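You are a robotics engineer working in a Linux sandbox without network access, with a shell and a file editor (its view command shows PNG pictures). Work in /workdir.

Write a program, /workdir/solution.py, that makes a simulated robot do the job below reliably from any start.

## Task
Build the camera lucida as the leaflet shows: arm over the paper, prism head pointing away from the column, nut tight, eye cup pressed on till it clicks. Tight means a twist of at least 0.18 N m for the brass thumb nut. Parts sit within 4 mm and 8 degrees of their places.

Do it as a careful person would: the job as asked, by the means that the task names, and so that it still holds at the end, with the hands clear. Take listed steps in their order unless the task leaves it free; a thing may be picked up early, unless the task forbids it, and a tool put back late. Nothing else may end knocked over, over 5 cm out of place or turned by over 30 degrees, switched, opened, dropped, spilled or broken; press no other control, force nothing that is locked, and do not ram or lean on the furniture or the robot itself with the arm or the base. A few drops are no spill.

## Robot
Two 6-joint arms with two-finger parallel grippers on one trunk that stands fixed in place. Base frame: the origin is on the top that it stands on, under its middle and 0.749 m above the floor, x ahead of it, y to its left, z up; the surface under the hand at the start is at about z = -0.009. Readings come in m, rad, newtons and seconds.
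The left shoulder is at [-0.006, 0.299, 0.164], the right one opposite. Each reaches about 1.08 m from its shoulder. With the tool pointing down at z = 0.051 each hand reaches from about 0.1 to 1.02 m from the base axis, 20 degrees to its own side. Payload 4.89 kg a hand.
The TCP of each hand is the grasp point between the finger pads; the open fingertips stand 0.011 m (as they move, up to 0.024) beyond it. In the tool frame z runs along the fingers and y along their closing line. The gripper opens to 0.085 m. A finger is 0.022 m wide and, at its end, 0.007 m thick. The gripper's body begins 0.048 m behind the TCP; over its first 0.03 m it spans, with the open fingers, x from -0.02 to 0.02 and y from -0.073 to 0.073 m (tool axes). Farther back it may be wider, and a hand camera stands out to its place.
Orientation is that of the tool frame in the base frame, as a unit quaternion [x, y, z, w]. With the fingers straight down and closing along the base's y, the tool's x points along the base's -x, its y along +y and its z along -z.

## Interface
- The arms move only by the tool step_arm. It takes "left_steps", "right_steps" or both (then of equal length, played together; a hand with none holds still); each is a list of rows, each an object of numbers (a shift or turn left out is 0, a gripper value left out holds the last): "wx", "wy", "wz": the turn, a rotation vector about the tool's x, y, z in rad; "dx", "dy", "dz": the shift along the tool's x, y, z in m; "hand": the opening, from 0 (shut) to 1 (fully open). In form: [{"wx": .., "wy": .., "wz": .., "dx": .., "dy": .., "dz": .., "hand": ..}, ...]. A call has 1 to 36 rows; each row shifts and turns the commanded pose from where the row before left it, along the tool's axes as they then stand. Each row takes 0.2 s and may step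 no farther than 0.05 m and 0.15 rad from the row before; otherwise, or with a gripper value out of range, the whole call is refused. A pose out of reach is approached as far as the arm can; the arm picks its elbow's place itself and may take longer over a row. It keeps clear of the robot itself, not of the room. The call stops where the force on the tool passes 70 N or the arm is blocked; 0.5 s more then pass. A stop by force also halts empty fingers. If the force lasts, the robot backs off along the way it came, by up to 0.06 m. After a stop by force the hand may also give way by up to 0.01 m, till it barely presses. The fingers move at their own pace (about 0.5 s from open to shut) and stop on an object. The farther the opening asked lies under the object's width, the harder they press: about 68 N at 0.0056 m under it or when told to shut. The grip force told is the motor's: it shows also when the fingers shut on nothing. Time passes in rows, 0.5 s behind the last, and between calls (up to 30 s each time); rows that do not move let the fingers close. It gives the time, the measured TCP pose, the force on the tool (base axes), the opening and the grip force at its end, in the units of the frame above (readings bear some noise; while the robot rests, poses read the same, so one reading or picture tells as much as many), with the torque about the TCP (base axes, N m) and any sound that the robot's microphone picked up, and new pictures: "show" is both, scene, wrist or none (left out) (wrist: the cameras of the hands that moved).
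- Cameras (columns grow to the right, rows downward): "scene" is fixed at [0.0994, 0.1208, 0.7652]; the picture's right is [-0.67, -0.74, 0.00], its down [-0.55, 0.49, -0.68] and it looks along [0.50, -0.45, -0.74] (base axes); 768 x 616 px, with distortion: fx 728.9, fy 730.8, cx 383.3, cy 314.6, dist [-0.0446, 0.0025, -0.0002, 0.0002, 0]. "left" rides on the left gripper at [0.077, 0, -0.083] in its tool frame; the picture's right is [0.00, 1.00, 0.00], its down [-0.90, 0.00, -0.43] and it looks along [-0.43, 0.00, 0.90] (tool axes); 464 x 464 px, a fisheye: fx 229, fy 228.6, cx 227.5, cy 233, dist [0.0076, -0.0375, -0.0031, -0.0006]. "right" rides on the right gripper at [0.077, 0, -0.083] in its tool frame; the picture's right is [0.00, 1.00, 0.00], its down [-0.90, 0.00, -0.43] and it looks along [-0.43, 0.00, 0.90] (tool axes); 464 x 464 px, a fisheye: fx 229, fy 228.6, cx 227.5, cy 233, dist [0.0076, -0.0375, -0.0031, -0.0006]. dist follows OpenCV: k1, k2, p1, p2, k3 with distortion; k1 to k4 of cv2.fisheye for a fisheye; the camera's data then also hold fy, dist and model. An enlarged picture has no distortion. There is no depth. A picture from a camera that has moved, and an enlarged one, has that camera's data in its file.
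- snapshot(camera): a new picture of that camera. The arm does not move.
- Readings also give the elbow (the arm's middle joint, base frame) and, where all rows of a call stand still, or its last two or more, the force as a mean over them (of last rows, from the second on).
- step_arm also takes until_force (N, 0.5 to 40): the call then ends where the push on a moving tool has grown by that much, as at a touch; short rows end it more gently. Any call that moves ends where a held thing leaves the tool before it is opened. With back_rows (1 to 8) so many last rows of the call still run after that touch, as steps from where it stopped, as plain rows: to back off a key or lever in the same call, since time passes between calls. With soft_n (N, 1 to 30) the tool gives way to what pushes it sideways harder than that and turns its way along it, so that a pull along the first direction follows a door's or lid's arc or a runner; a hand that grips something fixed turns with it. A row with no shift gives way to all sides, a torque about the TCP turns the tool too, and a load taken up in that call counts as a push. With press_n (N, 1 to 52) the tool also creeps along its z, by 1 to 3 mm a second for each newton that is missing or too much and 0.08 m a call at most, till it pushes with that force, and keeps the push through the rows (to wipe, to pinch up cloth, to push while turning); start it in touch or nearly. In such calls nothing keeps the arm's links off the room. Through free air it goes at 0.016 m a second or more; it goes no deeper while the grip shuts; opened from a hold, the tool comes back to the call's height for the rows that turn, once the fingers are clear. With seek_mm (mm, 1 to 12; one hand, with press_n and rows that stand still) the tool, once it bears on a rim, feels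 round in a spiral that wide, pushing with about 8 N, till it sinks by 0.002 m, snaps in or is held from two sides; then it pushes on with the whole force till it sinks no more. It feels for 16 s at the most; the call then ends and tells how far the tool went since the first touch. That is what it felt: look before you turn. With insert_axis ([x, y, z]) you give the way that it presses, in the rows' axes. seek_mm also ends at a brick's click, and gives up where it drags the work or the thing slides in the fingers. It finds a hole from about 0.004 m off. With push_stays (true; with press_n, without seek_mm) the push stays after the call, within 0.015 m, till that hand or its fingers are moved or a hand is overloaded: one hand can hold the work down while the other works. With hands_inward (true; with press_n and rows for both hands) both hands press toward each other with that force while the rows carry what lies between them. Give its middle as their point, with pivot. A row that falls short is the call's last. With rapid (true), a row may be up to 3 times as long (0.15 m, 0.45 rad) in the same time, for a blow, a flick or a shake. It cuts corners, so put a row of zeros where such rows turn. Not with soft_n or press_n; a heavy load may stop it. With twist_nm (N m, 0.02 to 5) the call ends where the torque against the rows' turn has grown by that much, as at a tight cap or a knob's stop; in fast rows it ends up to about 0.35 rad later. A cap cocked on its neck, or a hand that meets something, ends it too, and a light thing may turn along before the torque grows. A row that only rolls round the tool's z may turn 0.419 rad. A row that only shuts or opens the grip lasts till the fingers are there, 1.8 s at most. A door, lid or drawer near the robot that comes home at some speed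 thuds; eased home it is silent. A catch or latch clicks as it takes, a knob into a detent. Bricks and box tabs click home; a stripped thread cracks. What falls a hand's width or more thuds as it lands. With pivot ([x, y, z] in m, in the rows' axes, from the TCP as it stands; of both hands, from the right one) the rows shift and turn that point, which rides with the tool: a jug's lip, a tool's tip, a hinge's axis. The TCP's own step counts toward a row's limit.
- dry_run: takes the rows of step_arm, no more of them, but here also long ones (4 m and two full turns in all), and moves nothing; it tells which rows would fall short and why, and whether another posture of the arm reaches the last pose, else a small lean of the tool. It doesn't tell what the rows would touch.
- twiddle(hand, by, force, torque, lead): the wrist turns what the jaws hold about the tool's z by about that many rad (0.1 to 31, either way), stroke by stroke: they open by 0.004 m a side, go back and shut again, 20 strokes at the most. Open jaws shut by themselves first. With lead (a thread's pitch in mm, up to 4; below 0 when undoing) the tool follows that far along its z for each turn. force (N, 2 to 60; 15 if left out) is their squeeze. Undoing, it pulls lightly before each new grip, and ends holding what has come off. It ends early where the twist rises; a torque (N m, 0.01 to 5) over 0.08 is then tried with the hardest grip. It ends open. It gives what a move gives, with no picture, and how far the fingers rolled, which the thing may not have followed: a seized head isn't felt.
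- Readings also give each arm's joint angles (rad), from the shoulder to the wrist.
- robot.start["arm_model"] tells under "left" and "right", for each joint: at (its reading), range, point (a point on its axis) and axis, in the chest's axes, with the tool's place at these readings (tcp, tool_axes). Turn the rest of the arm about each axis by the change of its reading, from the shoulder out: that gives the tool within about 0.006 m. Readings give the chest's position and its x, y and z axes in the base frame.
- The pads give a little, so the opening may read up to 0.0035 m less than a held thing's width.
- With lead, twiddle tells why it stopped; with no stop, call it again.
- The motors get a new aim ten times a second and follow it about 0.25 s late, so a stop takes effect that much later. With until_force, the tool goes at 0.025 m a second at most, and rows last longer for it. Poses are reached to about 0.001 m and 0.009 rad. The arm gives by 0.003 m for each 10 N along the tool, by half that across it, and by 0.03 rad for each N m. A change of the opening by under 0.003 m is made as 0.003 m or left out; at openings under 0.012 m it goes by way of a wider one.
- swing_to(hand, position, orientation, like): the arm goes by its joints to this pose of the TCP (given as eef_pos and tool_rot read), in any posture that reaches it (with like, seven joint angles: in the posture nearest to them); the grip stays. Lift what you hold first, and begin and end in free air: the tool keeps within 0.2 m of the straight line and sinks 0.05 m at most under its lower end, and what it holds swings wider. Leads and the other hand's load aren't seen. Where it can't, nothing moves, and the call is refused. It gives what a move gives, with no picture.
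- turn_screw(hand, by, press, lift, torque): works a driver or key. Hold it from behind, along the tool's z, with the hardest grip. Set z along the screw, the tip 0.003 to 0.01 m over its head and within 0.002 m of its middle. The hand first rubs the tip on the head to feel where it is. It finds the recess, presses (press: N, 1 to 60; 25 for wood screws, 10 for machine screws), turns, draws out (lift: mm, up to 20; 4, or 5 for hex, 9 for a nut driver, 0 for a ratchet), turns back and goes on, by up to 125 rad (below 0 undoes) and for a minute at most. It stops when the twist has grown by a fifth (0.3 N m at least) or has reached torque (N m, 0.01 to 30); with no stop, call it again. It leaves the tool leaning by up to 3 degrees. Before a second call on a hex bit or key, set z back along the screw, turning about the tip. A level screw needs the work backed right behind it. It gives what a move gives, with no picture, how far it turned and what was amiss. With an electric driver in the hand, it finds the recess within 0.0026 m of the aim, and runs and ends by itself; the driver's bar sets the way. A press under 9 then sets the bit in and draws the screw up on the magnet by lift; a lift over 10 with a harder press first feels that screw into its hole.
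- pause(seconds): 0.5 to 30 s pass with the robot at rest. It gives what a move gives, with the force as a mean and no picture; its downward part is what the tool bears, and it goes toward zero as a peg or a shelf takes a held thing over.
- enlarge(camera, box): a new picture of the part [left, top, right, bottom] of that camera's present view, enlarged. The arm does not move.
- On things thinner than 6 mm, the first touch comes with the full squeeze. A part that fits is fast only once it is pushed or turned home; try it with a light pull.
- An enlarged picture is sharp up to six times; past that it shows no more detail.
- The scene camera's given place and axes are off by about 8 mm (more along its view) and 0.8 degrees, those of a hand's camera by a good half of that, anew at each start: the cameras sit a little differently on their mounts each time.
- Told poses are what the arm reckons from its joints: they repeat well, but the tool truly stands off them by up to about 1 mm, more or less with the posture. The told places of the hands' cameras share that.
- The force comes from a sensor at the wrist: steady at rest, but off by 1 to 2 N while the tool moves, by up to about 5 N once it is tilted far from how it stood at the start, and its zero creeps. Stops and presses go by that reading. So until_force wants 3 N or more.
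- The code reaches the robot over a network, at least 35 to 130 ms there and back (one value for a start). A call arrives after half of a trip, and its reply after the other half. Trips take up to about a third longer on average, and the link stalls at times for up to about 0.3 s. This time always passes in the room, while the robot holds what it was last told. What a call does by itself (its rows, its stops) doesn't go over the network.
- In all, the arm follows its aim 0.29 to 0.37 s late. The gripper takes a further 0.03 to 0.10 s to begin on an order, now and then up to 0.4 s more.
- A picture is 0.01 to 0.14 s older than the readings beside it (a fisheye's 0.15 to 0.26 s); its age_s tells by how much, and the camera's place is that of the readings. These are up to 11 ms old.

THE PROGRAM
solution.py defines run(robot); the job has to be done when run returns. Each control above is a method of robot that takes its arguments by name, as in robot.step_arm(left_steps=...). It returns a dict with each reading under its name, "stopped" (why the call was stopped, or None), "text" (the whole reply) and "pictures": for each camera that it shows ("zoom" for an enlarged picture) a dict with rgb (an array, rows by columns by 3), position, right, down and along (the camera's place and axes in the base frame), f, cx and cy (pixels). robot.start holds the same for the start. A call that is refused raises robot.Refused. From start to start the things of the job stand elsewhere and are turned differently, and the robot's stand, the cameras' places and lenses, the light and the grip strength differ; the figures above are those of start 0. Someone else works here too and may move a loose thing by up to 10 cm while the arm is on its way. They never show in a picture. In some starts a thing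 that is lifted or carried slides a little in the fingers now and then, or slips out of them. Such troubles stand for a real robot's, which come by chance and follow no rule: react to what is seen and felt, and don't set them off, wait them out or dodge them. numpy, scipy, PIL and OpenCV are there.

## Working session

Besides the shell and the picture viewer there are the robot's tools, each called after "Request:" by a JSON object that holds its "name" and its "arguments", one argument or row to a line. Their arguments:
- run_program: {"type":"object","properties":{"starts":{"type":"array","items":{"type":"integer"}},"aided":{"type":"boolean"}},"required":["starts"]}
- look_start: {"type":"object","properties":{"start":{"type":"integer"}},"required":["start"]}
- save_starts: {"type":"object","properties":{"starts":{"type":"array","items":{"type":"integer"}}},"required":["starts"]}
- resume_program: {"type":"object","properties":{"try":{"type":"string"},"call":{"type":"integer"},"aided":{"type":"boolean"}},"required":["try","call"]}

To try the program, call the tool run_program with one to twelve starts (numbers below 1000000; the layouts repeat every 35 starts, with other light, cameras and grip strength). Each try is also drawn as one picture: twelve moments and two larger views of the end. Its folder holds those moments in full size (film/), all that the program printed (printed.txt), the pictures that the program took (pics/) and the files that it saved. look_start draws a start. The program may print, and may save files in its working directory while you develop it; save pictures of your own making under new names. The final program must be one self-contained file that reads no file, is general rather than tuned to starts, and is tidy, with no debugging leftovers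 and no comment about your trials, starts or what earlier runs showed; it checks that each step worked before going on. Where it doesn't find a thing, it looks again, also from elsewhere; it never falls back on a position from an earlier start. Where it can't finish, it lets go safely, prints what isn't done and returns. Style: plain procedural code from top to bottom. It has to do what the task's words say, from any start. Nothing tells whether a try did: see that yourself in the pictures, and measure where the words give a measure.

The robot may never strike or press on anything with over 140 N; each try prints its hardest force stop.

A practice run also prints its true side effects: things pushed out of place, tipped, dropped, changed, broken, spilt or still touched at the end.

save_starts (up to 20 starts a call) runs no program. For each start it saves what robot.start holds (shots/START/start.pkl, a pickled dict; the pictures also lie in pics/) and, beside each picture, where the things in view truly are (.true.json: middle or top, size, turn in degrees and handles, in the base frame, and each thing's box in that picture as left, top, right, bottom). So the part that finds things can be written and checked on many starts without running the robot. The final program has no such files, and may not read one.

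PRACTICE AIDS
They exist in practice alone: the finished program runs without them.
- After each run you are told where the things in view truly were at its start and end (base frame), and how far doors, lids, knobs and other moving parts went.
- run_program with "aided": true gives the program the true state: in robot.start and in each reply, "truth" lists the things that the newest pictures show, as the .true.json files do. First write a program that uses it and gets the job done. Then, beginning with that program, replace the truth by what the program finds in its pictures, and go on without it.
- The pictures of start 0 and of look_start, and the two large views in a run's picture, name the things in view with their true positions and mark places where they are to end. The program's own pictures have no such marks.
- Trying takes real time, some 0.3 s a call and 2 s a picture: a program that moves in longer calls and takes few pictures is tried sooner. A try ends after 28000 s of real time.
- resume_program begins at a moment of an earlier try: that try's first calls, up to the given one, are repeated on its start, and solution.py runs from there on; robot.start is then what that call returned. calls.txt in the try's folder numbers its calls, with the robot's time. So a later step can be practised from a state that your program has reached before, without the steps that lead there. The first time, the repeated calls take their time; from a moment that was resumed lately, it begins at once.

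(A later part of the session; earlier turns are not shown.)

```bash
cd /workdir && wc -l src/*.py && cat src/a_geometry.py && cat src/b_vision.py
```

```text
  218 src/a_geometry.py
  275 src/b_vision.py
  169 src/c_motion.py
  123 src/d_find.py
  303 src/e_work.py
 1088 total
"""Builds the camera lucida with the right arm: column, arm, nut, prism head, eye cup.

Parts are found by fitting their edges to the hand camera's pictures, on the table, in the
fingers and again once in place. Lengths are in mm and poses are 4x4 matrices in the base frame.
"""
from itertools import combinations_with_replacement, product

import cv2
import numpy as np
from numpy.linalg import inv, norm
from scipy.spatial.transform import Rotation

# What is known so far: the newest reading, the tool's pose, the parts' poses and so on.
state = {}


class Failed(Exception):
    """A step did not work."""


# ---------------------------------------------------------------- poses

def frame(shift=(0, 0, 0), turn=(0, 0, 0)):
    pose = np.eye(4)
    pose[:3, :3] = cv2.Rodrigues(np.array(turn, float))[0]
    pose[:3, 3] = shift
    return pose


def spin(angle):
    return frame(turn=(0, 0, angle))


def along_z(distance):
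    return frame((0, 0, distance))


def apply(pose, points):
    return np.asarray(points, float) @ pose[:3, :3].T + pose[:3, 3]


def turn_of(pose):
    return Rotation.from_matrix(pose[:3, :3]).as_rotvec()


def yaw_of(pose):
    return np.arctan2(pose[1, 0], pose[0, 0])


def lean_of(pose):
    return np.arccos(np.clip(pose[2, 2], -1, 1))


DOWN = frame(turn=(0, np.pi, 0))                                            # fingers down
CAMERA = frame((76.4, 0, -83.25), (0, -0.4448, 0)) @ spin(np.pi / 2)        # told place on the tool


# ---------------------------------------------------------------- shapes
# A shape has edge samples (point, stretch of edge), convex solids (half spaces), which hide what is
# behind them, upright drums, whose outline depends on the view, and boxes (low, high corner).

def line(a, b):
    a, b = np.array(a, float), np.array(b, float)
    steps = np.linspace(0.1, 0.9, int(np.clip(norm(b - a) / 1.6, 2, 22)))[:, None]
    return np.hstack([a + steps * (b - a), np.tile((b - a) / len(steps), (len(steps), 1))])


def oblong(x0, x1, y, z):
    corners = [(x0, -y, z), (x1, -y, z), (x1, y, z), (x0, y, z)]
    return {"edges": [line(corners[i - 1], corners[i]) for i in range(4)]}


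def ring(r, z, x=0):
    a = np.linspace(0, 2 * np.pi, int(np.clip(6 * r, 16, 48)), endpoint=False)
    u, v = r * np.cos(a), r * np.sin(a)
    return {"edges": [np.stack([x + u, v, z + 0 * a, -v * a[1], u * a[1], 0 * a], 1)]}


def block(x0, x1, y, z0, z1, sides=True):
    edges = oblong(x0, x1, y, z1)["edges"]
    if sides:
        edges += oblong(x0, x1, y, z0)["edges"]
        edges += [line((u, v, z0), (u, v, z1)) for u in (x0, x1) for v in (-y, y)]
    solid = np.c_[np.vstack([np.eye(3), -np.eye(3)]), [x1, y, z1, -x0, y, -z0]]
    return {"edges": edges, "solids": [solid], "boxes": [[(x0, -y, z0), (x1, y, z1)]]}


def drum(r0, r1, z0, z1, x=0):
    a = np.linspace(0, 2 * np.pi, 24, endpoint=False)
    flare = (r1 - r0) / (z1 - z0)
    wall = np.stack([np.cos(a), np.sin(a), 0 * a - flare, 0.99 * r0 + x * np.cos(a) - flare * z0], 1)
    return {"solids": [np.vstack([wall, (0, 0, 1, z1), (0, 0, -1, -z0)])],
            "drums": [(r0, r1, z0, z1, x)], "boxes": [[(x - r1, -r1, z0), (x + r1, r1, z1)]]}


def shape(*pieces):
    whole = {key: [item for piece in pieces for item in piece.get(key, [])]
             for key in ("edges", "solids", "drums", "boxes")}
    whole["boxes"] = np.array(whole["boxes"], float)
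    return whole


# The kit's proportions; its size is measured. Each part's z is up as built and its x points
# from the column to the paper.
SHAPES = {
    "board": shape(block(-26.8, 203, 79.8, 0, 20.3, False), oblong(44.1, 193.3, 70.4, 22),
                   block(-16, 16, 32, 20.3, 23.8, False), block(-16, 16, 16, 23.8, 55.4, False),
                   oblong(-7.3, 7.3, 7.3, 55.4)),
    "holder": shape(block(-35.2, 35.2, 35.2, 0, 26.4, False)),
    "column": shape(block(-7.05, 7.05, 7.05, 1.5, 107.6), block(-12, 12, 12, 107.6, 111.4),
                    block(-5.05, 5.05, 5.05, 111.4, 124.8), drum(3, 3, 126, 141), ring(2.03, 142)),
    "arm": shape(block(-14, 93.4, 13, 0.3, 14.4), oblong(-5.27, 5.27, 5.27, 14.4), oblong(-5.27, 5.27, 5.27, 0.3),
                 block(73.6, 83.7, 5.05, 14.6, 26.8), block(75.8, 81.5, 2.85, 26.8, 29, False)),
    "nut": shape(drum(8.2, 8.2, 0, 5.9), drum(13.05, 13.05, 5.9, 15), drum(12.1, 12.1, 15, 16.1),
                 ring(8.2, 0), ring(13.05, 5.9), ring(12.1, 16.1), ring(3.33, 16.1)),
    "head": shape(block(-21.9, 21.9, 14.8, 0, 27.1), oblong(-15.3, -4.7, 5.3, 0), oblong(6.4, 19.6, 9, 0),
                  drum(6, 6, 27.1, 33.6, 10), drum(6, 4.72, 33.6, 35, 10),
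                  ring(6, 33.6, 10), ring(4.72, 35, 10), ring(3.1, 35, 10)),
    "cup": shape(drum(11.5, 11.5, 0, 11.8), drum(11.5, 13.1, 11.8, 17),
                 ring(11.5, 0), ring(13.1, 17), ring(11.2, 17)),
}

# The leaflet's steps: each part, what it goes on, where its origin then is on that, and how far
# it slides in.
STEPS = {
    "column": ("board", (0, 0, 22), 34),
    "arm": ("column", (0, 0, 111.6), 30.5),
    "nut": ("column", (0, 0, 126.6), 15.5),
    "head": ("arm", (88.65, 0, 15), 14),
    "cup": ("head", (10, 0, 28), 7),
}
# In how many ways round a part looks the same.
SYMMETRY = {"board": 1, "holder": 4, "column": 4, "arm": 1, "nut": 16, "head": 1, "cup": 16}
# The directions in a part that can point up when it rests, the nearest to upright first.
UP = (0, 0, 1)
RESTS = {
    "board": [UP],
    "holder": [UP],
    "column": [(1, 0, 0.047)],
    "arm": [UP, (1, 0, 0), (-1, 0, 0), (0, 1, 0), (0, -1, 0), (0.16, 0, -1)],
    "nut": [UP, (1, 0, 0), (1, 0, 0.82), (1e-6, 0, -1)],
    "head": [UP, (1, 0, 0), (-1, 0, 0), (0, 1, 0), (0, -1, 0), (0.29, 0, -1)],
    "cup": [UP, (1, 0, 0.09), (1e-6, 0, -1)],
}
USUAL_SCALE = 0.96


def sized(lengths):
    return state["scale"] * np.asarray(lengths, float)


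def bounds(kind):
    boxes = SHAPES[kind]["boxes"]
    return sized([boxes[:, 0].min(0), boxes[:, 1].max(0)])


def corners(kind, pose):
    return apply(pose, np.stack(np.meshgrid(*bounds(kind).T), -1).reshape(-1, 3))


def middle(kind, pose):
    return apply(pose, bounds(kind).mean(0))


def underside(kind, up):
    """How far a part reaches below its origin when this direction in it points up."""
    return -sized(SHAPES[kind]["boxes"] * up).min(1).sum(1).min()


def resting(kind, up, spot):
    """The pose of a part that rests on a spot with this direction in it pointing up."""
    up = np.array(up) / norm(up)
    axis = np.cross(up, UP)
    pose = frame(turn=axis / (norm(axis) + 1e-12) * np.arccos(up[2]))
    return frame(spot + np.r_[-middle(kind, pose)[:2], underside(kind, up)]) @ pose


def turned(kind, pose, angles):
    """The pose turned about the upright through the part's middle, by each of the angles."""
    pivot = frame(middle(kind, pose))
    return [pivot @ spin(angle) @ inv(pivot) @ pose for angle in angles]


def seat_of(kind):
    base, origin, _ = STEPS[kind]
    return state["poses"][base] @ frame(sized(origin))


def unhidden(points, eye, solids, margin):
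    """Tells which points the eye sees past these solids, each grown by the margin."""
    seen = np.ones(len(points), bool)
    for solid in solids:
        outside = points @ solid[:, :3].T - solid[:, 3] - margin
        rate = (eye - points) @ solid[:, :3].T + 1e-9
        crossing = -outside / rate
        seen &= (np.where(rate < 0, crossing, 0).max(1, initial=0)
                 >= np.where(rate > 0, crossing, 1).min(1, initial=1))
    return seen


def visible_edges(kind, pose, eye):
    """The edge samples of a lone part that face the eye, in the part's unscaled frame."""
    eye = apply(inv(pose), eye) / state["scale"]
    edges = list(SHAPES[kind]["edges"])
    for r0, r1, z0, z1, x in SHAPES[kind]["drums"]:
        bearing = np.arctan2(eye[1], eye[0] - x)
        spread = np.arccos(r1 / max(np.hypot(eye[1], eye[0] - x), r1))
        edges += [line((x + r0 * np.cos(a), r0 * np.sin(a), z0), (x + r1 * np.cos(a), r1 * np.sin(a), z1))
                  for a in (bearing - spread, bearing + spread) if spread > 0.5 and z1 - z0 > 2]
    edges = np.vstack(edges)
    return edges[unhidden(edges[:, :3], eye, SHAPES[kind]["solids"], -0.15)]


def fingertip(opening):
    """How far the fingertips stand beyond the TCP."""
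    return np.sqrt(57 ** 2 - (opening / 2 - 6) ** 2) - 33


# ---------------------------------------------------------------- fitting shapes to pictures

def prepare(picture):
    """Adds the told camera pose and a smoothed logarithmic image to a picture."""
    told = frame(1000 * np.array(picture["position"]))
    axes = np.stack([picture["right"], picture["down"], picture["along"]], 1)
    told[:3, :3] = Rotation.from_matrix(axes).as_matrix()
    image = cv2.GaussianBlur(np.log(np.float32(picture["rgb"]) + 40), (0, 0), 0.8)
    return dict(picture, told=told, image=image, tool=told @ inv(CAMERA), opening=state["opening"])


def camera_of(view):
    return view["told"] @ state["mount"]


def project(view, points):
    local = apply(inv(camera_of(view)), points)
    if view.get("model") == "fisheye":
        radius = norm(local[..., :2], axis=-1, keepdims=True) + 1e-9
        angle = np.minimum(np.arctan2(radius, local[..., 2:]), 1.3)
        flat = local[..., :2] / radius * angle * np.polyval([*view["dist"][::-1], 1], angle ** 2)
    else:
        flat = local[..., :2] / np.maximum(local[..., 2:], 1)
    return flat * (view["f"], view.get("fy", view["f"])) + (view["cx"], view["cy"])


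def sample(image, pixels):
    return cv2.remap(image, np.float32(pixels), None, cv2.INTER_LINEAR, borderMode=cv2.BORDER_REPLICATE)


def in_sight(view, points, others=()):
    """Tells which points lie in the picture, hidden neither by the fingers nor by other parts."""
    pixels = project(view, points)
    size = np.array(view["image"].shape[1::-1])
    seen = ((pixels > 3) & (pixels < size - 4)).all(1)
    if view.get("model") == "fisheye":
        seen &= norm(pixels - size / 2, axis=1) < size[0] / 2 - 6
    eye = camera_of(view)[:3, 3]
    for side in (-1, 1):
        for inset, half, back, front in ((-8.5, 8, -16, fingertip(view["opening"])), (-8, 17, -70, -20)):
            to_finger = inv(view["tool"] @ frame((0, side * (view["opening"] / 2 - inset), 0)))
            seen &= unhidden(apply(to_finger, points), apply(to_finger, eye),
                             block(-11, 11, half, back, front)["solids"], 1)
    to_hand = inv(view["tool"])
    seen &= unhidden(apply(to_hand, points), apply(to_hand, eye), block(-150, 25, 50, -150, -48)["solids"], 1)
    for kind, pose in others:
        seen &= unhidden(apply(inv(pose), points) / state["scale"], apply(inv(pose), eye) / state["scale"],
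                         SHAPES[kind]["solids"], 0.5)
    return seen


def match_edges(view, kind, pose, reach):
    """Looks across each visible edge sample for the picture's edge, up to reach mm away.

    Gives the samples' points, the pixels found, the normals, the weights and the misses in mm.
    """
    eye = camera_of(view)[:3, 3]
    edges = visible_edges(kind, pose, eye)
    others = [item for item in state["poses"].items() if item[0] != kind]
    edges = edges[in_sight(view, apply(pose, sized(edges[:, :3])), others)]
    if len(edges) < 8:
        return np.zeros((0, 3)), np.zeros((0, 2)), np.zeros((0, 2)), np.zeros(0), np.zeros(0)
    points = apply(pose, sized(edges[:, :3]))
    pixels = project(view, points)
    tangents = project(view, points + 0.1 * edges[:, 3:] @ pose[:3, :3].T) - pixels
    tangents /= norm(tangents, axis=1, keepdims=True) + 1e-9
    normals = tangents[:, ::-1] * (1, -1)
    per_mm = view["f"] / norm(points.mean(0) - eye)
    reach = max(np.ceil(reach * per_mm), 2)
    offsets = np.arange(-reach - 1, reach + 1.1, 0.5)
    across = pixels[:, None] + offsets[:, None] * normals[:, None]
    profile = np.mean([sample(view["image"], across + k * tangents[:, None]) for k in (-2, 0, 2)], 0)
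    slope = norm(profile[:, 2:] - profile[:, :-2], axis=2)
    before, here, after, offsets = slope[:, :-2], slope[:, 1:-1], slope[:, 2:], offsets[2:-2]
    peaks = (here > before) & (here >= after)
    best = (np.arange(len(edges)), (peaks * np.sqrt(here) * np.exp(-1.5 * (offsets / reach) ** 2)).argmax(1))
    found = offsets[best[1]] + ((before - after) / np.minimum(before - 2 * here + after, -1e-9) * peaks)[best] / 4
    weights = peaks[best] * np.clip((here[best] - 0.012) / 0.05, 0, 1)
    return edges[:, :3], pixels + found[:, None] * normals, normals, weights, abs(found) / min(per_mm, 4)


def robust_step(misses, weights, spread, offset, width):
    """One Gauss-Newton step on misses(step) that discounts outliers and keeps to a prior."""
    start = misses(0 * spread)
    slopes = np.stack([(misses(nudge) - start) * 1e3 for nudge in np.diag(spread) * 1e-3], 1)
    step = 0 * spread
    for _ in range(6):
        trust = weights / (1 + ((start + slopes @ step) / width) ** 2) / (3 * width) ** 2
        step = -np.linalg.solve(slopes.T @ (slopes * trust[:, None]) + np.eye(len(spread)),
                                slopes.T @ (trust * start) + offset / spread)
    return step * spread


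def fit(kind, pose, views, spread, reach=2.5, axes=np.eye(4)):
    """Fits a part's pose to pictures; gives it and the share of its edges that were found.

    spread tells how far it may be off, as three shifts and three turns in the given axes.
    """
    pivot = frame(middle(kind, pose), turn_of(axes))
    relative, spread, offset = inv(pivot) @ pose, np.array(spread, float), np.zeros(6)

    def moved(step):
        return pivot @ frame(*np.split(offset + step, 2)) @ relative

    def misses(step):
        return np.concatenate([((project(view, apply(moved(step), sized(m[0]))) - m[1]) * m[2]).sum(1)
                               for view, m in zip(views, matches)])

    for span in np.geomspace(reach, 0.4, 7):
        matches = [match_edges(view, kind, moved(0), span) for view in views]
        weights = np.concatenate([m[3] for m in matches])
        if weights.sum() < 8:
            return pose, 0.0
        offset += robust_step(misses, weights, spread, offset, max(np.median(abs(misses(0))), 0.6))
    return moved(0), agreement(kind, moved(0), views)


def agreement(kind, pose, views):
    matches = [match_edges(view, kind, pose, 1.2) for view in views]
    found = np.concatenate([np.minimum(3 * m[3], 1) * (m[4] < 0.42) for m in matches])
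    return found.sum() / (len(found) + 5)


def from_above(view, image, centre, half, step):
    """The image as it lies on a level square round the centre, with x down and y across."""
    ticks = step * np.arange(-half, half + 1)
    points = centre + np.stack(np.meshgrid(ticks, ticks, [0], indexing="ij"), -1)[:, :, 0]
    return sample(image, project(view, points)), points


def search(views, kind, guesses, radius):
    """Slides each guessed pose about by up to radius; gives them with scores, the best match first."""
    centre = middle(kind, guesses[0])
    extent = norm(np.ptp(bounds(kind), axis=0))
    eyes = [camera_of(view)[:3, 3] for view in views]
    per_mm = views[0]["f"] / norm(centre - eyes[0])
    step = max(extent / 90, 0.8, 0.7 / per_mm)
    half, slide = int(0.65 * extent / step), int(radius / step) + 1
    fields = []
    for view in views:
        smooth = cv2.GaussianBlur(view["image"], (0, 0), 0.4 * step * per_mm)
        plan, _ = from_above(view, smooth, centre, half + slide, step)
        slant = ((np.gradient(plan, axis=0) + 1j * np.gradient(plan, axis=1)) ** 2).sum(2)
        slant /= abs(slant) + 0.07 ** 2
        fields.append(cv2.GaussianBlur(np.float32(np.dstack([slant.real, slant.imag])), (0, 0), 1.0))
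    ranked = []
    for pose in guesses:
        match, length = 0, 0
        for eye, field in zip(eyes, fields):
            edges = visible_edges(kind, pose, eye)
            rays = apply(pose, sized([edges[:, :3], edges[:, :3] + edges[:, 3:]])) - eye
            starts, ends = (eye + rays * (centre[2] - eye[2]) / rays[..., 2:] - centre)[..., :2] / step
            strokes = (ends - starts) @ (1, 1j) + 1e-9
            strokes *= -strokes / abs(strokes)
            stencil = np.zeros((2 * half + 1, 2 * half + 1, 2), np.float32)
            cells = np.clip(np.rint(starts + half), 0, 2 * half).astype(int)
            np.add.at(stencil, tuple(cells.T), np.c_[strokes.real, strokes.imag])
            match += cv2.matchTemplate(field, stencil, cv2.TM_CCORR)
            length += abs(strokes).sum()
        _, score, _, (j, i) = cv2.minMaxLoc(match)
        ranked.append((score / length, frame(((i - slide) * step, (j - slide) * step, 0)) @ pose, length))
    return sorted(ranked, key=lambda item: -item[0])


def ways_round(kind, pose):
    """The pose and those that look different when it is turned about the upright."""
    repeats = SYMMETRY[kind] if abs(pose[2, 2]) > 0.99 else 1
    step = np.radians(10 if np.ptp(corners(kind, pose)[:, :2], axis=0).max() < 60 else 4)
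    return turned(kind, pose, [0] if repeats > 4 else np.arange(0, 2 * np.pi / repeats, step))


def distance_to(kind, spot):
    """How far a spot on the table is from a part; below 0 under it."""
    return box_distance([(*spot[:2], state["table"] + 10)], state["poses"][kind], bounds(kind))[0]


def colour_map(view):
    """The table from above: its points, which of them are seen, and colours against the mat's."""
    centre = np.array([*camera_of(view)[:2, 3], state["table"] + 15]) + (30, 0, 0)
    plan, points = from_above(view, np.log(np.float32(view["rgb"]) + 10), centre, 190, 2)
    plan = cv2.GaussianBlur(plan, (0, 0), 0.8)
    pixels = project(view, points)
    size = view["rgb"].shape[0]
    seen = (norm(pixels - size / 2, axis=2) < size / 2 - 8) & (pixels[..., 1] < 0.56 * size)
    near = plan[seen & (norm(points - centre, axis=2) < 220)]
    greenness = near @ (-0.7, 1, -0.3)
    red, green, blue = np.moveaxis(plan - np.median(near[greenness > np.percentile(greenness, 60)], 0), 2, 0)
    return points, seen, red - green, blue - green, green


def likely_spots(view, kind):
    """Places on the mat that have the part's colour and about its size, the likeliest first."""
    points, seen, redder, bluer, lighter = colour_map(view)
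    white = (lighter > 0.05) & (redder > 0.06) & (bluer > -0.1)
    colour, width = {
        "board": (white, 110),
        "holder": ((redder > 0.2) & (redder < 0.7) & (bluer < -0.08) & (lighter > -0.55), 55),
        "arm": (white, 20),
        "nut": ((redder > 0.08) & (redder < 0.55) & (lighter > -0.15), 20),
        "head": ((redder > 0.04) & (redder < 0.4) & (bluer > -0.02) & (lighter < -0.15), 26),
        "cup": ((redder > 0.7) & (bluer > -0.35), 18),
    }[kind]
    mat = (abs(redder) < 0.09) & (abs(bluer) < 0.12)

    def share(mask, side):
        return cv2.blur(np.float32(mask & seen), (int(side / 2) | 1,) * 2)

    score = (share(colour, width) - share(colour, 2.6 * width)) * np.minimum(share(mat, 2 * width + 60), 0.35)
    spots = []
    for _ in range(8):
        _, best, _, (j, i) = cv2.minMaxLoc(score)
        if best < 0.05:
            break
        spots.append(points[i, j])
        cv2.circle(score, (j, i), int(0.4 * width + 10), 0, -1)
    return spots


def candidates(view, kind):
    """Rough poses of an upright part in a wide picture, the likeliest first."""
    spots = [np.r_[spot[:2], state["table"]] for spot in likely_spots(view, kind)
             if kind == "board" or "board" not in state["poses"] or distance_to("board", spot) > 0]
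    radius = 60 if kind in ("board", "arm") else 20
    ranked = [search([view], kind, ways_round(kind, resting(kind, UP, spot)), radius)[0] for spot in spots]
    return [item[1] for item in sorted(ranked, key=lambda item: -item[0])[:3] if item[0] > 0.25]


ON_TABLE = (5, 5, 0.5, 0.002, 0.002, 0.1)
ROUGHLY = (8, 8, 10, 0.02, 0.02, 0.1)
ANYHOW = (8, 8, 8, 0.15, 0.15, 0.15)


def pin_down(view, kind, pose, radius, spread):
    """Finds a part within radius of a rough pose; gives its pose and how well that fits."""
    pose = search([view], kind, turned(kind, pose, np.radians(np.arange(-15, 16, 3))), radius)[0][1]
    return fit(kind, fit(kind, pose, [view], spread)[0], [view], spread)


def find_leaflets(views):
    """The slanted leaflets beside the work as obstacles, from where their feet meet the mat."""
    foot = []
    for view in views:
        points, seen, redder, bluer, lighter = colour_map(view)
        white = seen & (lighter > -0.25) & (redder > 0.06) & (redder < 0.35) & (bluer > -0.07)
        mat = seen & (redder < 0.06) & (abs(bluer) < 0.12)
        behind = np.mean([np.roll(white, k, 1) for k in range(1, 30)], 0)
        foot.append(points[white & ~np.roll(white, -1, 1) & np.roll(mat, -3, 1) & np.roll(mat, -4, 1)
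                           & np.roll(mat, -7, 1) & (behind > 0.6)])
    foot = np.vstack(foot)
    foot = foot[box_distance(foot, state["poses"]["board"], bounds("board")) > 12]
    leaflets = []
    while len(leaflets) < 2:
        lines = []
        for angle in np.radians(np.arange(-45, 46)):
            across = apply(spin(-angle), foot)[:, 1]
            counts, levels = np.histogram(across, np.arange(-1500, 1000, 4))
            counts = np.convolve(counts, (1, 1), "same")
            lines.append((counts.max(), angle, levels[counts.argmax()]))
        count, angle, level = max(lines)
        if count < 100:
            break
        local = apply(spin(-angle), foot)
        left, right = np.percentile(local[abs(local[:, 1] - level) < 5, 0], (1, 99))
        extra = np.clip(440 - (right - left), 20, 110)
        leaflets.append((spin(angle) @ frame((0, level - 6, state["table"]), (np.radians(30), 0, 0)),
                         np.array([(left - extra, -150, 0), (right + extra, 0, 335)])))
        foot = foot[abs(local[:, 1] - level) > 12]
    return leaflets


def box_distance(points, pose, box):
    beyond = abs(apply(inv(pose), points) - box.mean(0)) - np.ptp(box, axis=0) / 2
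    return norm(np.maximum(beyond, 0), axis=1) + np.minimum(beyond.max(1), 0)
```

```bash
cd /workdir && cat src/c_motion.py && cat src/d_find.py
```

```text
# ---------------------------------------------------------------- moving the right arm

ROLL_LIMIT = 2.85
NEAREST_WRIST = 200              # how near the wrist can come to the arm's first axis
CRUISE = 280                     # a height of the TCP over the table that clears everything
ROW_KEYS = ("dx", "dy", "dz", "wx", "wy", "wz")


def note(reply):
    """Keeps a call's readings."""
    state["reply"] = reply
    state["tool"] = frame(1000 * np.array(reply["right_eef_pos"]),
                          Rotation.from_quat(reply["right_tool_rot"]).as_rotvec())
    state["opening"] = 1000 * reply["right_gripper_width"]
    return reply


def posture(tool):
    """The wrist's roll at a tool pose, and balls (x, y, z, radius) round the arm's joints."""
    wrist = apply(tool, (0, 0, -242))
    x, y = wrist[:2] - state["base"][:2]
    bearing = np.arctan2(y, x) - np.arcsin(134 / max(np.hypot(x, y), 134))
    side = np.array([-np.sin(bearing), np.cos(bearing), 0])
    link = np.cross(tool[:3, 2], side)
    link /= norm(link)
    balls = [(*(wrist - back * link - across * side), 56) for back, across in ((0, 0), (100, 0), (100, 65), (100, 130))]
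    return np.arctan2(link @ tool[:3, 1], -link @ tool[:3, 0]), balls + [(*(state["base"] + 145 * side), 68)]


def clearance(tool, opening, skip=()):
    """How far hand, arm and load are at a tool pose from everything known."""
    tip, half = fingertip(opening), opening / 2
    finger = [(-5.5, half + 5, tip - 6, 6.5), (5.5, half + 5, tip - 6, 6.5), (0, half + 9, tip - 24, 12),
              (0, half + 17, tip - 48, 18), (0, 40 + opening / 6, -62, 22)]
    hand = np.array([(x, side * y, z, r) for x, y, z, r in finger for side in (-1, 1)]
                    + [(0, 0, -88, 40), (0, 0, -130, 44), (0, 0, -180, 44), (77, 0, -95, 24)])
    balls = np.vstack([np.c_[apply(tool, hand[:, :3]), hand[:, 3]], posture(tool)[1]])
    floor = state["table"] - 5 + 130 * (balls[:, 0] > state["far end"]) * (balls[:, 3] > 50)
    least = (balls[:, 2] - balls[:, 3] - floor)[8:].min()
    if state["held"] and state["held"] not in skip:
        ends = corners(state["held"], tool @ state["hold"])
        least = min(least, ends[:, 2].min() - state["table"])
        load = np.linspace(ends, ends.mean(0), 3, endpoint=False).reshape(-1, 3)
        balls = np.vstack([balls, np.c_[load, np.full(len(load), 2)]])
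    things = [(pose, sized(box)) for kind, pose in state["poses"].items()
              if kind != state["held"] and kind not in skip for box in SHAPES[kind]["boxes"]]
    return min([least] + [(box_distance(balls[:, :3], *thing) - balls[:, 3]).min()
                          for thing in things + state["leaflets"]])


def glide(start, goal, stride, twist=0.12):
    """Poses from start to goal that ease in and out and roll the wrist the way that it can go."""
    roll_from, roll_to = posture(start)[0], posture(goal)[0]
    level = start @ spin(-roll_from)
    swing = turn_of(inv(level) @ goal @ spin(-roll_to))
    shift = goal[:3, 3] - start[:3, 3]
    angle = norm(swing + (0, 0, roll_to - roll_from))
    t = np.linspace(0, 1, 1 + int(np.ceil(1.5 * max(norm(shift) / stride, angle / twist, 0.1))))[1:]
    return [frame(k * shift) @ level @ frame(turn=k * swing) @ spin(roll_from + k * (roll_to - roll_from))
            for k in t * t * (3 - 2 * t)]


def through(stops, stride, twist=0.12):
    return [pose for a, b in zip([state["tool"]] + stops, stops) for pose in glide(a, b, stride, twist)]


def rows_for(poses):
    steps = [inv(a) @ b for a, b in zip([state["tool"]] + poses, poses)]
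    return [dict(zip(ROW_KEYS, np.r_[step[:3, 3] / 1000, turn_of(step)].tolist())) for step in steps]


def play(robot, poses, **options):
    """Moves through the poses, a row each; gives why it was stopped, if it was."""
    rows = rows_for(poses)
    for first in range(0, len(rows), 36):
        stopped = note(robot.step_arm(right_steps=rows[first:first + 36], **options))["stopped"]
        if stopped and "left the tool" in stopped:
            state["held"] = None
            raise Failed("it slipped out of the fingers")
        if stopped:
            return stopped
    return None


def raised(pose, height):
    return along_z(height) @ pose


def move(robot, stops, stride=40):
    """Moves through free air and comes to rest. Short last rows make the arm arrive exactly."""
    goal = stops[-1]
    poses = through(stops[:-1] + [raised(goal, 5)], 25 if state["held"] else stride)
    stopped = play(robot, poses + [raised(goal, 2.5), goal, goal, goal])
    if stopped or norm(state["tool"][:3, 3] - goal[:3, 3]) > 4:
        raise Failed(f"the arm did not arrive ({stopped or 'out of reach'})")


def reachable(robot, stops):
    poses = through(stops, 100, 0.5)
    poses = poses[::-(len(poses) // 37 + 1)][::-1]
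    return "would fall short" not in robot.dry_run(right_steps=rows_for(poses))["text"]


def route(goal):
    """The stops on the lowest way to the goal that keeps clear of everything."""
    start, opening = state["tool"], state["opening"]
    needed = min(clearance(start, opening) - 1, clearance(goal, opening) - 1, 18)
    for level in max(start[2, 3], goal[2, 3]) + np.arange(0, 400, 40):
        stops = [raised(end, level - end[2, 3]) for end in (start, goal) if level > end[2, 3] + 5] + [goal]
        if level > state["table"] + CRUISE + 90 or all(
                clearance(pose, opening) > needed for pose in through(stops, 15, 0.2)):
            break
    return stops


def travel(robot, goal):
    move(robot, route(goal))


def workable(robot, tools, opening, way_in=(0, 0, 0), skip=(), least=1):
    """Yields those of the tool poses that are clear and in reach, the straightest and roomiest first.

    way_in is the shift from each to where the hand comes from.
    """
    ranked = []
    for tool in tools:
        roll, balls = posture(tool)
        if abs(roll) < ROLL_LIMIT and norm(balls[0][:2] - state["base"][:2]) > NEAREST_WRIST:
            room = min(clearance(frame(k * np.array(way_in)) @ tool, opening, skip) for k in (0, 0.5, 1))
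            if room > least:
                ranked.append((8 * lean_of(tool @ DOWN) + abs(roll) + 30 / (min(room, 30) + 1), tool))
    for _, tool in sorted(ranked, key=lambda item: item[0])[:30]:
        if reachable(robot, route(frame(way_in) @ tool) + [tool]):
            yield tool


def set_opening(robot, opening):
    tool = state["tool"]
    note(robot.step_arm(right_steps=[{"hand": float(np.clip(opening / 85, 0, 1))}, {}, {}]))
    state["tool"] = tool


def wide_look(robot):
    view = prepare(robot.snapshot(camera="right")["pictures"]["right"])
    state["tool"] = view["tool"]
    return view


def close_look(robot, points, margin=10):
    """An enlarged picture of the space round these points."""
    lens = dict(state["lens"], told=state["tool"] @ CAMERA)
    size = lens["rgb"].shape[0]
    pixels = project(lens, points)
    half = int(np.clip(np.ptp(pixels, axis=0).max() / 2 + margin, 39, 125))
    u, v = np.clip((pixels.min(0) + pixels.max(0)) / 2, half, size - half).astype(int).tolist()
    view = prepare(robot.enlarge(camera="right", box=[u - half, v - half, u + half, v + half])["pictures"]["zoom"])
    state["tool"] = view["tool"]
    return view


def park_left_arm(robot):
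    """Takes the left hand back in front of its own shoulder, out of the right arm's way."""
    start = robot.start
    shift = np.add(start["arm_model"]["left"]["point"][0], (0.4, 0, 0.35)) - start["left_eef_pos"]
    count = int(norm(shift) / 0.04) + 1
    step = Rotation.from_quat(start["left_tool_rot"]).inv().apply(shift) / count
    robot.step_arm(left_steps=[dict(zip(ROW_KEYS, step.tolist()))] * count)


# ---------------------------------------------------------------- finding things

# Where the hand goes to look over the table, from its arm's base. The first three cover its reach.
LOOKOUTS = [(490, 70), (320, 70), (660, 70), (620, 230), (380, 230), (330, -70), (600, -70)]
GOOD_FIT = 0.55


def lookout(index):
    return frame((*(state["base"][:2] + LOOKOUTS[index]), state["table"] + CRUISE)) @ DOWN


def features(kind, pose):
    """Points round what is worth seeing of a part."""
    if kind == "board":
        return apply(pose, sized([(x, y, z) for x in (-27, 70) for y in (-80, 80) for z in (22, 56)]))
    return corners(kind, pose)


def spot(robot, view, kind):
    """Looks for an upright part in a wide picture and confirms it in an enlarged one."""
    if kind != "column":
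        guesses = candidates(view, kind)
    else:
        guesses = [in_holder()] if "holder" in state["poses"] else []
    for rough in guesses:
        close = close_look(robot, features(kind, rough))
        pose, quality = max((pin_down(close, kind, way, 15, ON_TABLE if state["calibrated"] else ROUGHLY)
                             for way in turned(kind, rough, (0, np.pi))), key=lambda item: item[1])
        log("spot", kind, quality, pose, shot=([close], kind, pose))
        if quality > GOOD_FIT:
            state["poses"][kind] = pose
            return True
    return False


def in_holder():
    return state["poses"]["holder"] @ along_z(sized(6.5))


def survey(robot, kinds, at_least=0):
    """Goes from lookout to lookout till all these parts are found; gives the pictures."""
    missing, views = list(kinds), []
    for index in range(len(LOOKOUTS)):
        travel(robot, lookout(index))
        views.append(wide_look(robot))
        missing = [kind for kind in missing if not spot(robot, views[-1], kind)]
        if not missing and len(views) >= at_least:
            return views
    raise Failed("not found: " + ", ".join(missing))


def go_round(robot, point, angles):
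    """Takes the hand to each (roll, lean, distance) over a point, or as near as is clear, and yields there."""
    inward = (lookout(0)[:3, 3] - point) * (1, 1, 0)
    for roll, lean, distance in angles:
        for aside, farther in sorted(product((0, 45, 90, 135), (0, 40, 80, 130)), key=sum):
            over = frame(point + aside * inward / max(norm(inward), 1)) @ DOWN
            back = frame((0.45 * max(distance + farther - 80, 0), 0, -distance - farther))
            tool = over @ spin(roll - posture(over)[0]) @ frame(turn=(0, lean, 0)) @ back
            if list(workable(robot, [tool], state["opening"], least=20)):
                travel(robot, tool)
                yield
                break


def examine(robot, *kinds):
    """Looks at parts from three sides and fits them anew; tells whether all of them are there."""
    points = corners(kinds[0], state["poses"][kinds[0]])
    top = np.r_[points.mean(0)[:2], points[:, 2].max()]
    views = [[close_look(robot, features(kind, state["poses"][kind]), 20) for kind in kinds]
             for _ in go_round(robot, top, [(roll, 0, 80) for roll in (-2, 0, 2)])]
    found = len(views) > 1
    for kind, own in zip(kinds, zip(*views)):
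        rough = state["poses"][kind]
        guesses = [rough] + [search(own, kind, [raised(rough, up)], 8)[0][1] for up in (-3, 0, 3)]
        pose, quality = max((fit(kind, guess, own, ON_TABLE if kind == "board" else ANYHOW)
                             for guess in guesses[::1 + (kind == "board")]), key=lambda item: item[1])
        log("examine", kind, quality, pose, "change", inv(state["poses"][kind]) @ pose, shot=(own, kind, pose))
        if quality > GOOD_FIT:
            state["poses"][kind] = pose
        else:
            found = False
    return found


def calibrate(robot):
    """Measures the camera's true mount, the table's height and the kit's size on the board."""
    board = state["poses"]["board"]
    angles = [(0, 0, 150), (-2.4, 0, 50), (-0.8, 0, 50), (0.8, 0, 50), (2.4, 0, 50), (1.57, -0.5, 50), (0, 0.4, 50)]
    views, matches = [], []
    for _ in go_round(robot, apply(board, sized((0, 0, 56))), angles):
        view = close_look(robot, features("board", board))
        pose, quality = pin_down(view, "board", board, 30, ROUGHLY)
        log("calib view", quality, pose, shot=([view], "board", pose))
        if quality > GOOD_FIT:
            views.append(view)
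            matches.append(match_edges(view, "board", pose, 0.6))
    if len(views) < 5:
        raise Failed("the board was not seen well enough to calibrate the camera")

    def adopt(values):
        state["mount"], state["scale"] = frame(values[6:9], values[9:12]), USUAL_SCALE + values[12]
        return board @ frame(values[:3], values[3:6])

    def misses(step):
        pose = adopt(offset + step)
        return np.concatenate([((project(view, apply(pose, sized(m[0]))) - m[1]) * m[2]).sum(1)
                               for view, m in zip(views, matches)])

    offset, spread = np.zeros(13), np.array([20, 20, 20, 0.001, 0.001, 0.1, 5, 5, 5, 0.01, 0.01, 0.01, 0.05])
    for width in (20, 5, 2, 1, 0.6, 0.6, 0.6):
        offset += robust_step(misses, np.concatenate([m[3] for m in matches]), spread, offset, width)
        if width <= 1:
            matches = [match_edges(view, "board", adopt(offset), 0.6) for view in views]
    log("calibrated", offset[6:9], offset[9:12] * 1e3, 1e3 * (USUAL_SCALE + offset[12]), adopt(offset), np.median(abs(misses(0))), [round(agreement("board", adopt(offset), [view]), 2) for view in views])
    if min(agreement("board", adopt(offset), [view]) for view in views) < GOOD_FIT:
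        adopt(0 * offset)
        raise Failed("the pictures of the board do not agree")
    board = adopt(offset)
    state["poses"]["board"] = frame(board[:3, 3]) @ spin(yaw_of(board))
    state.update(table=board[2, 3], calibrated=True)
```

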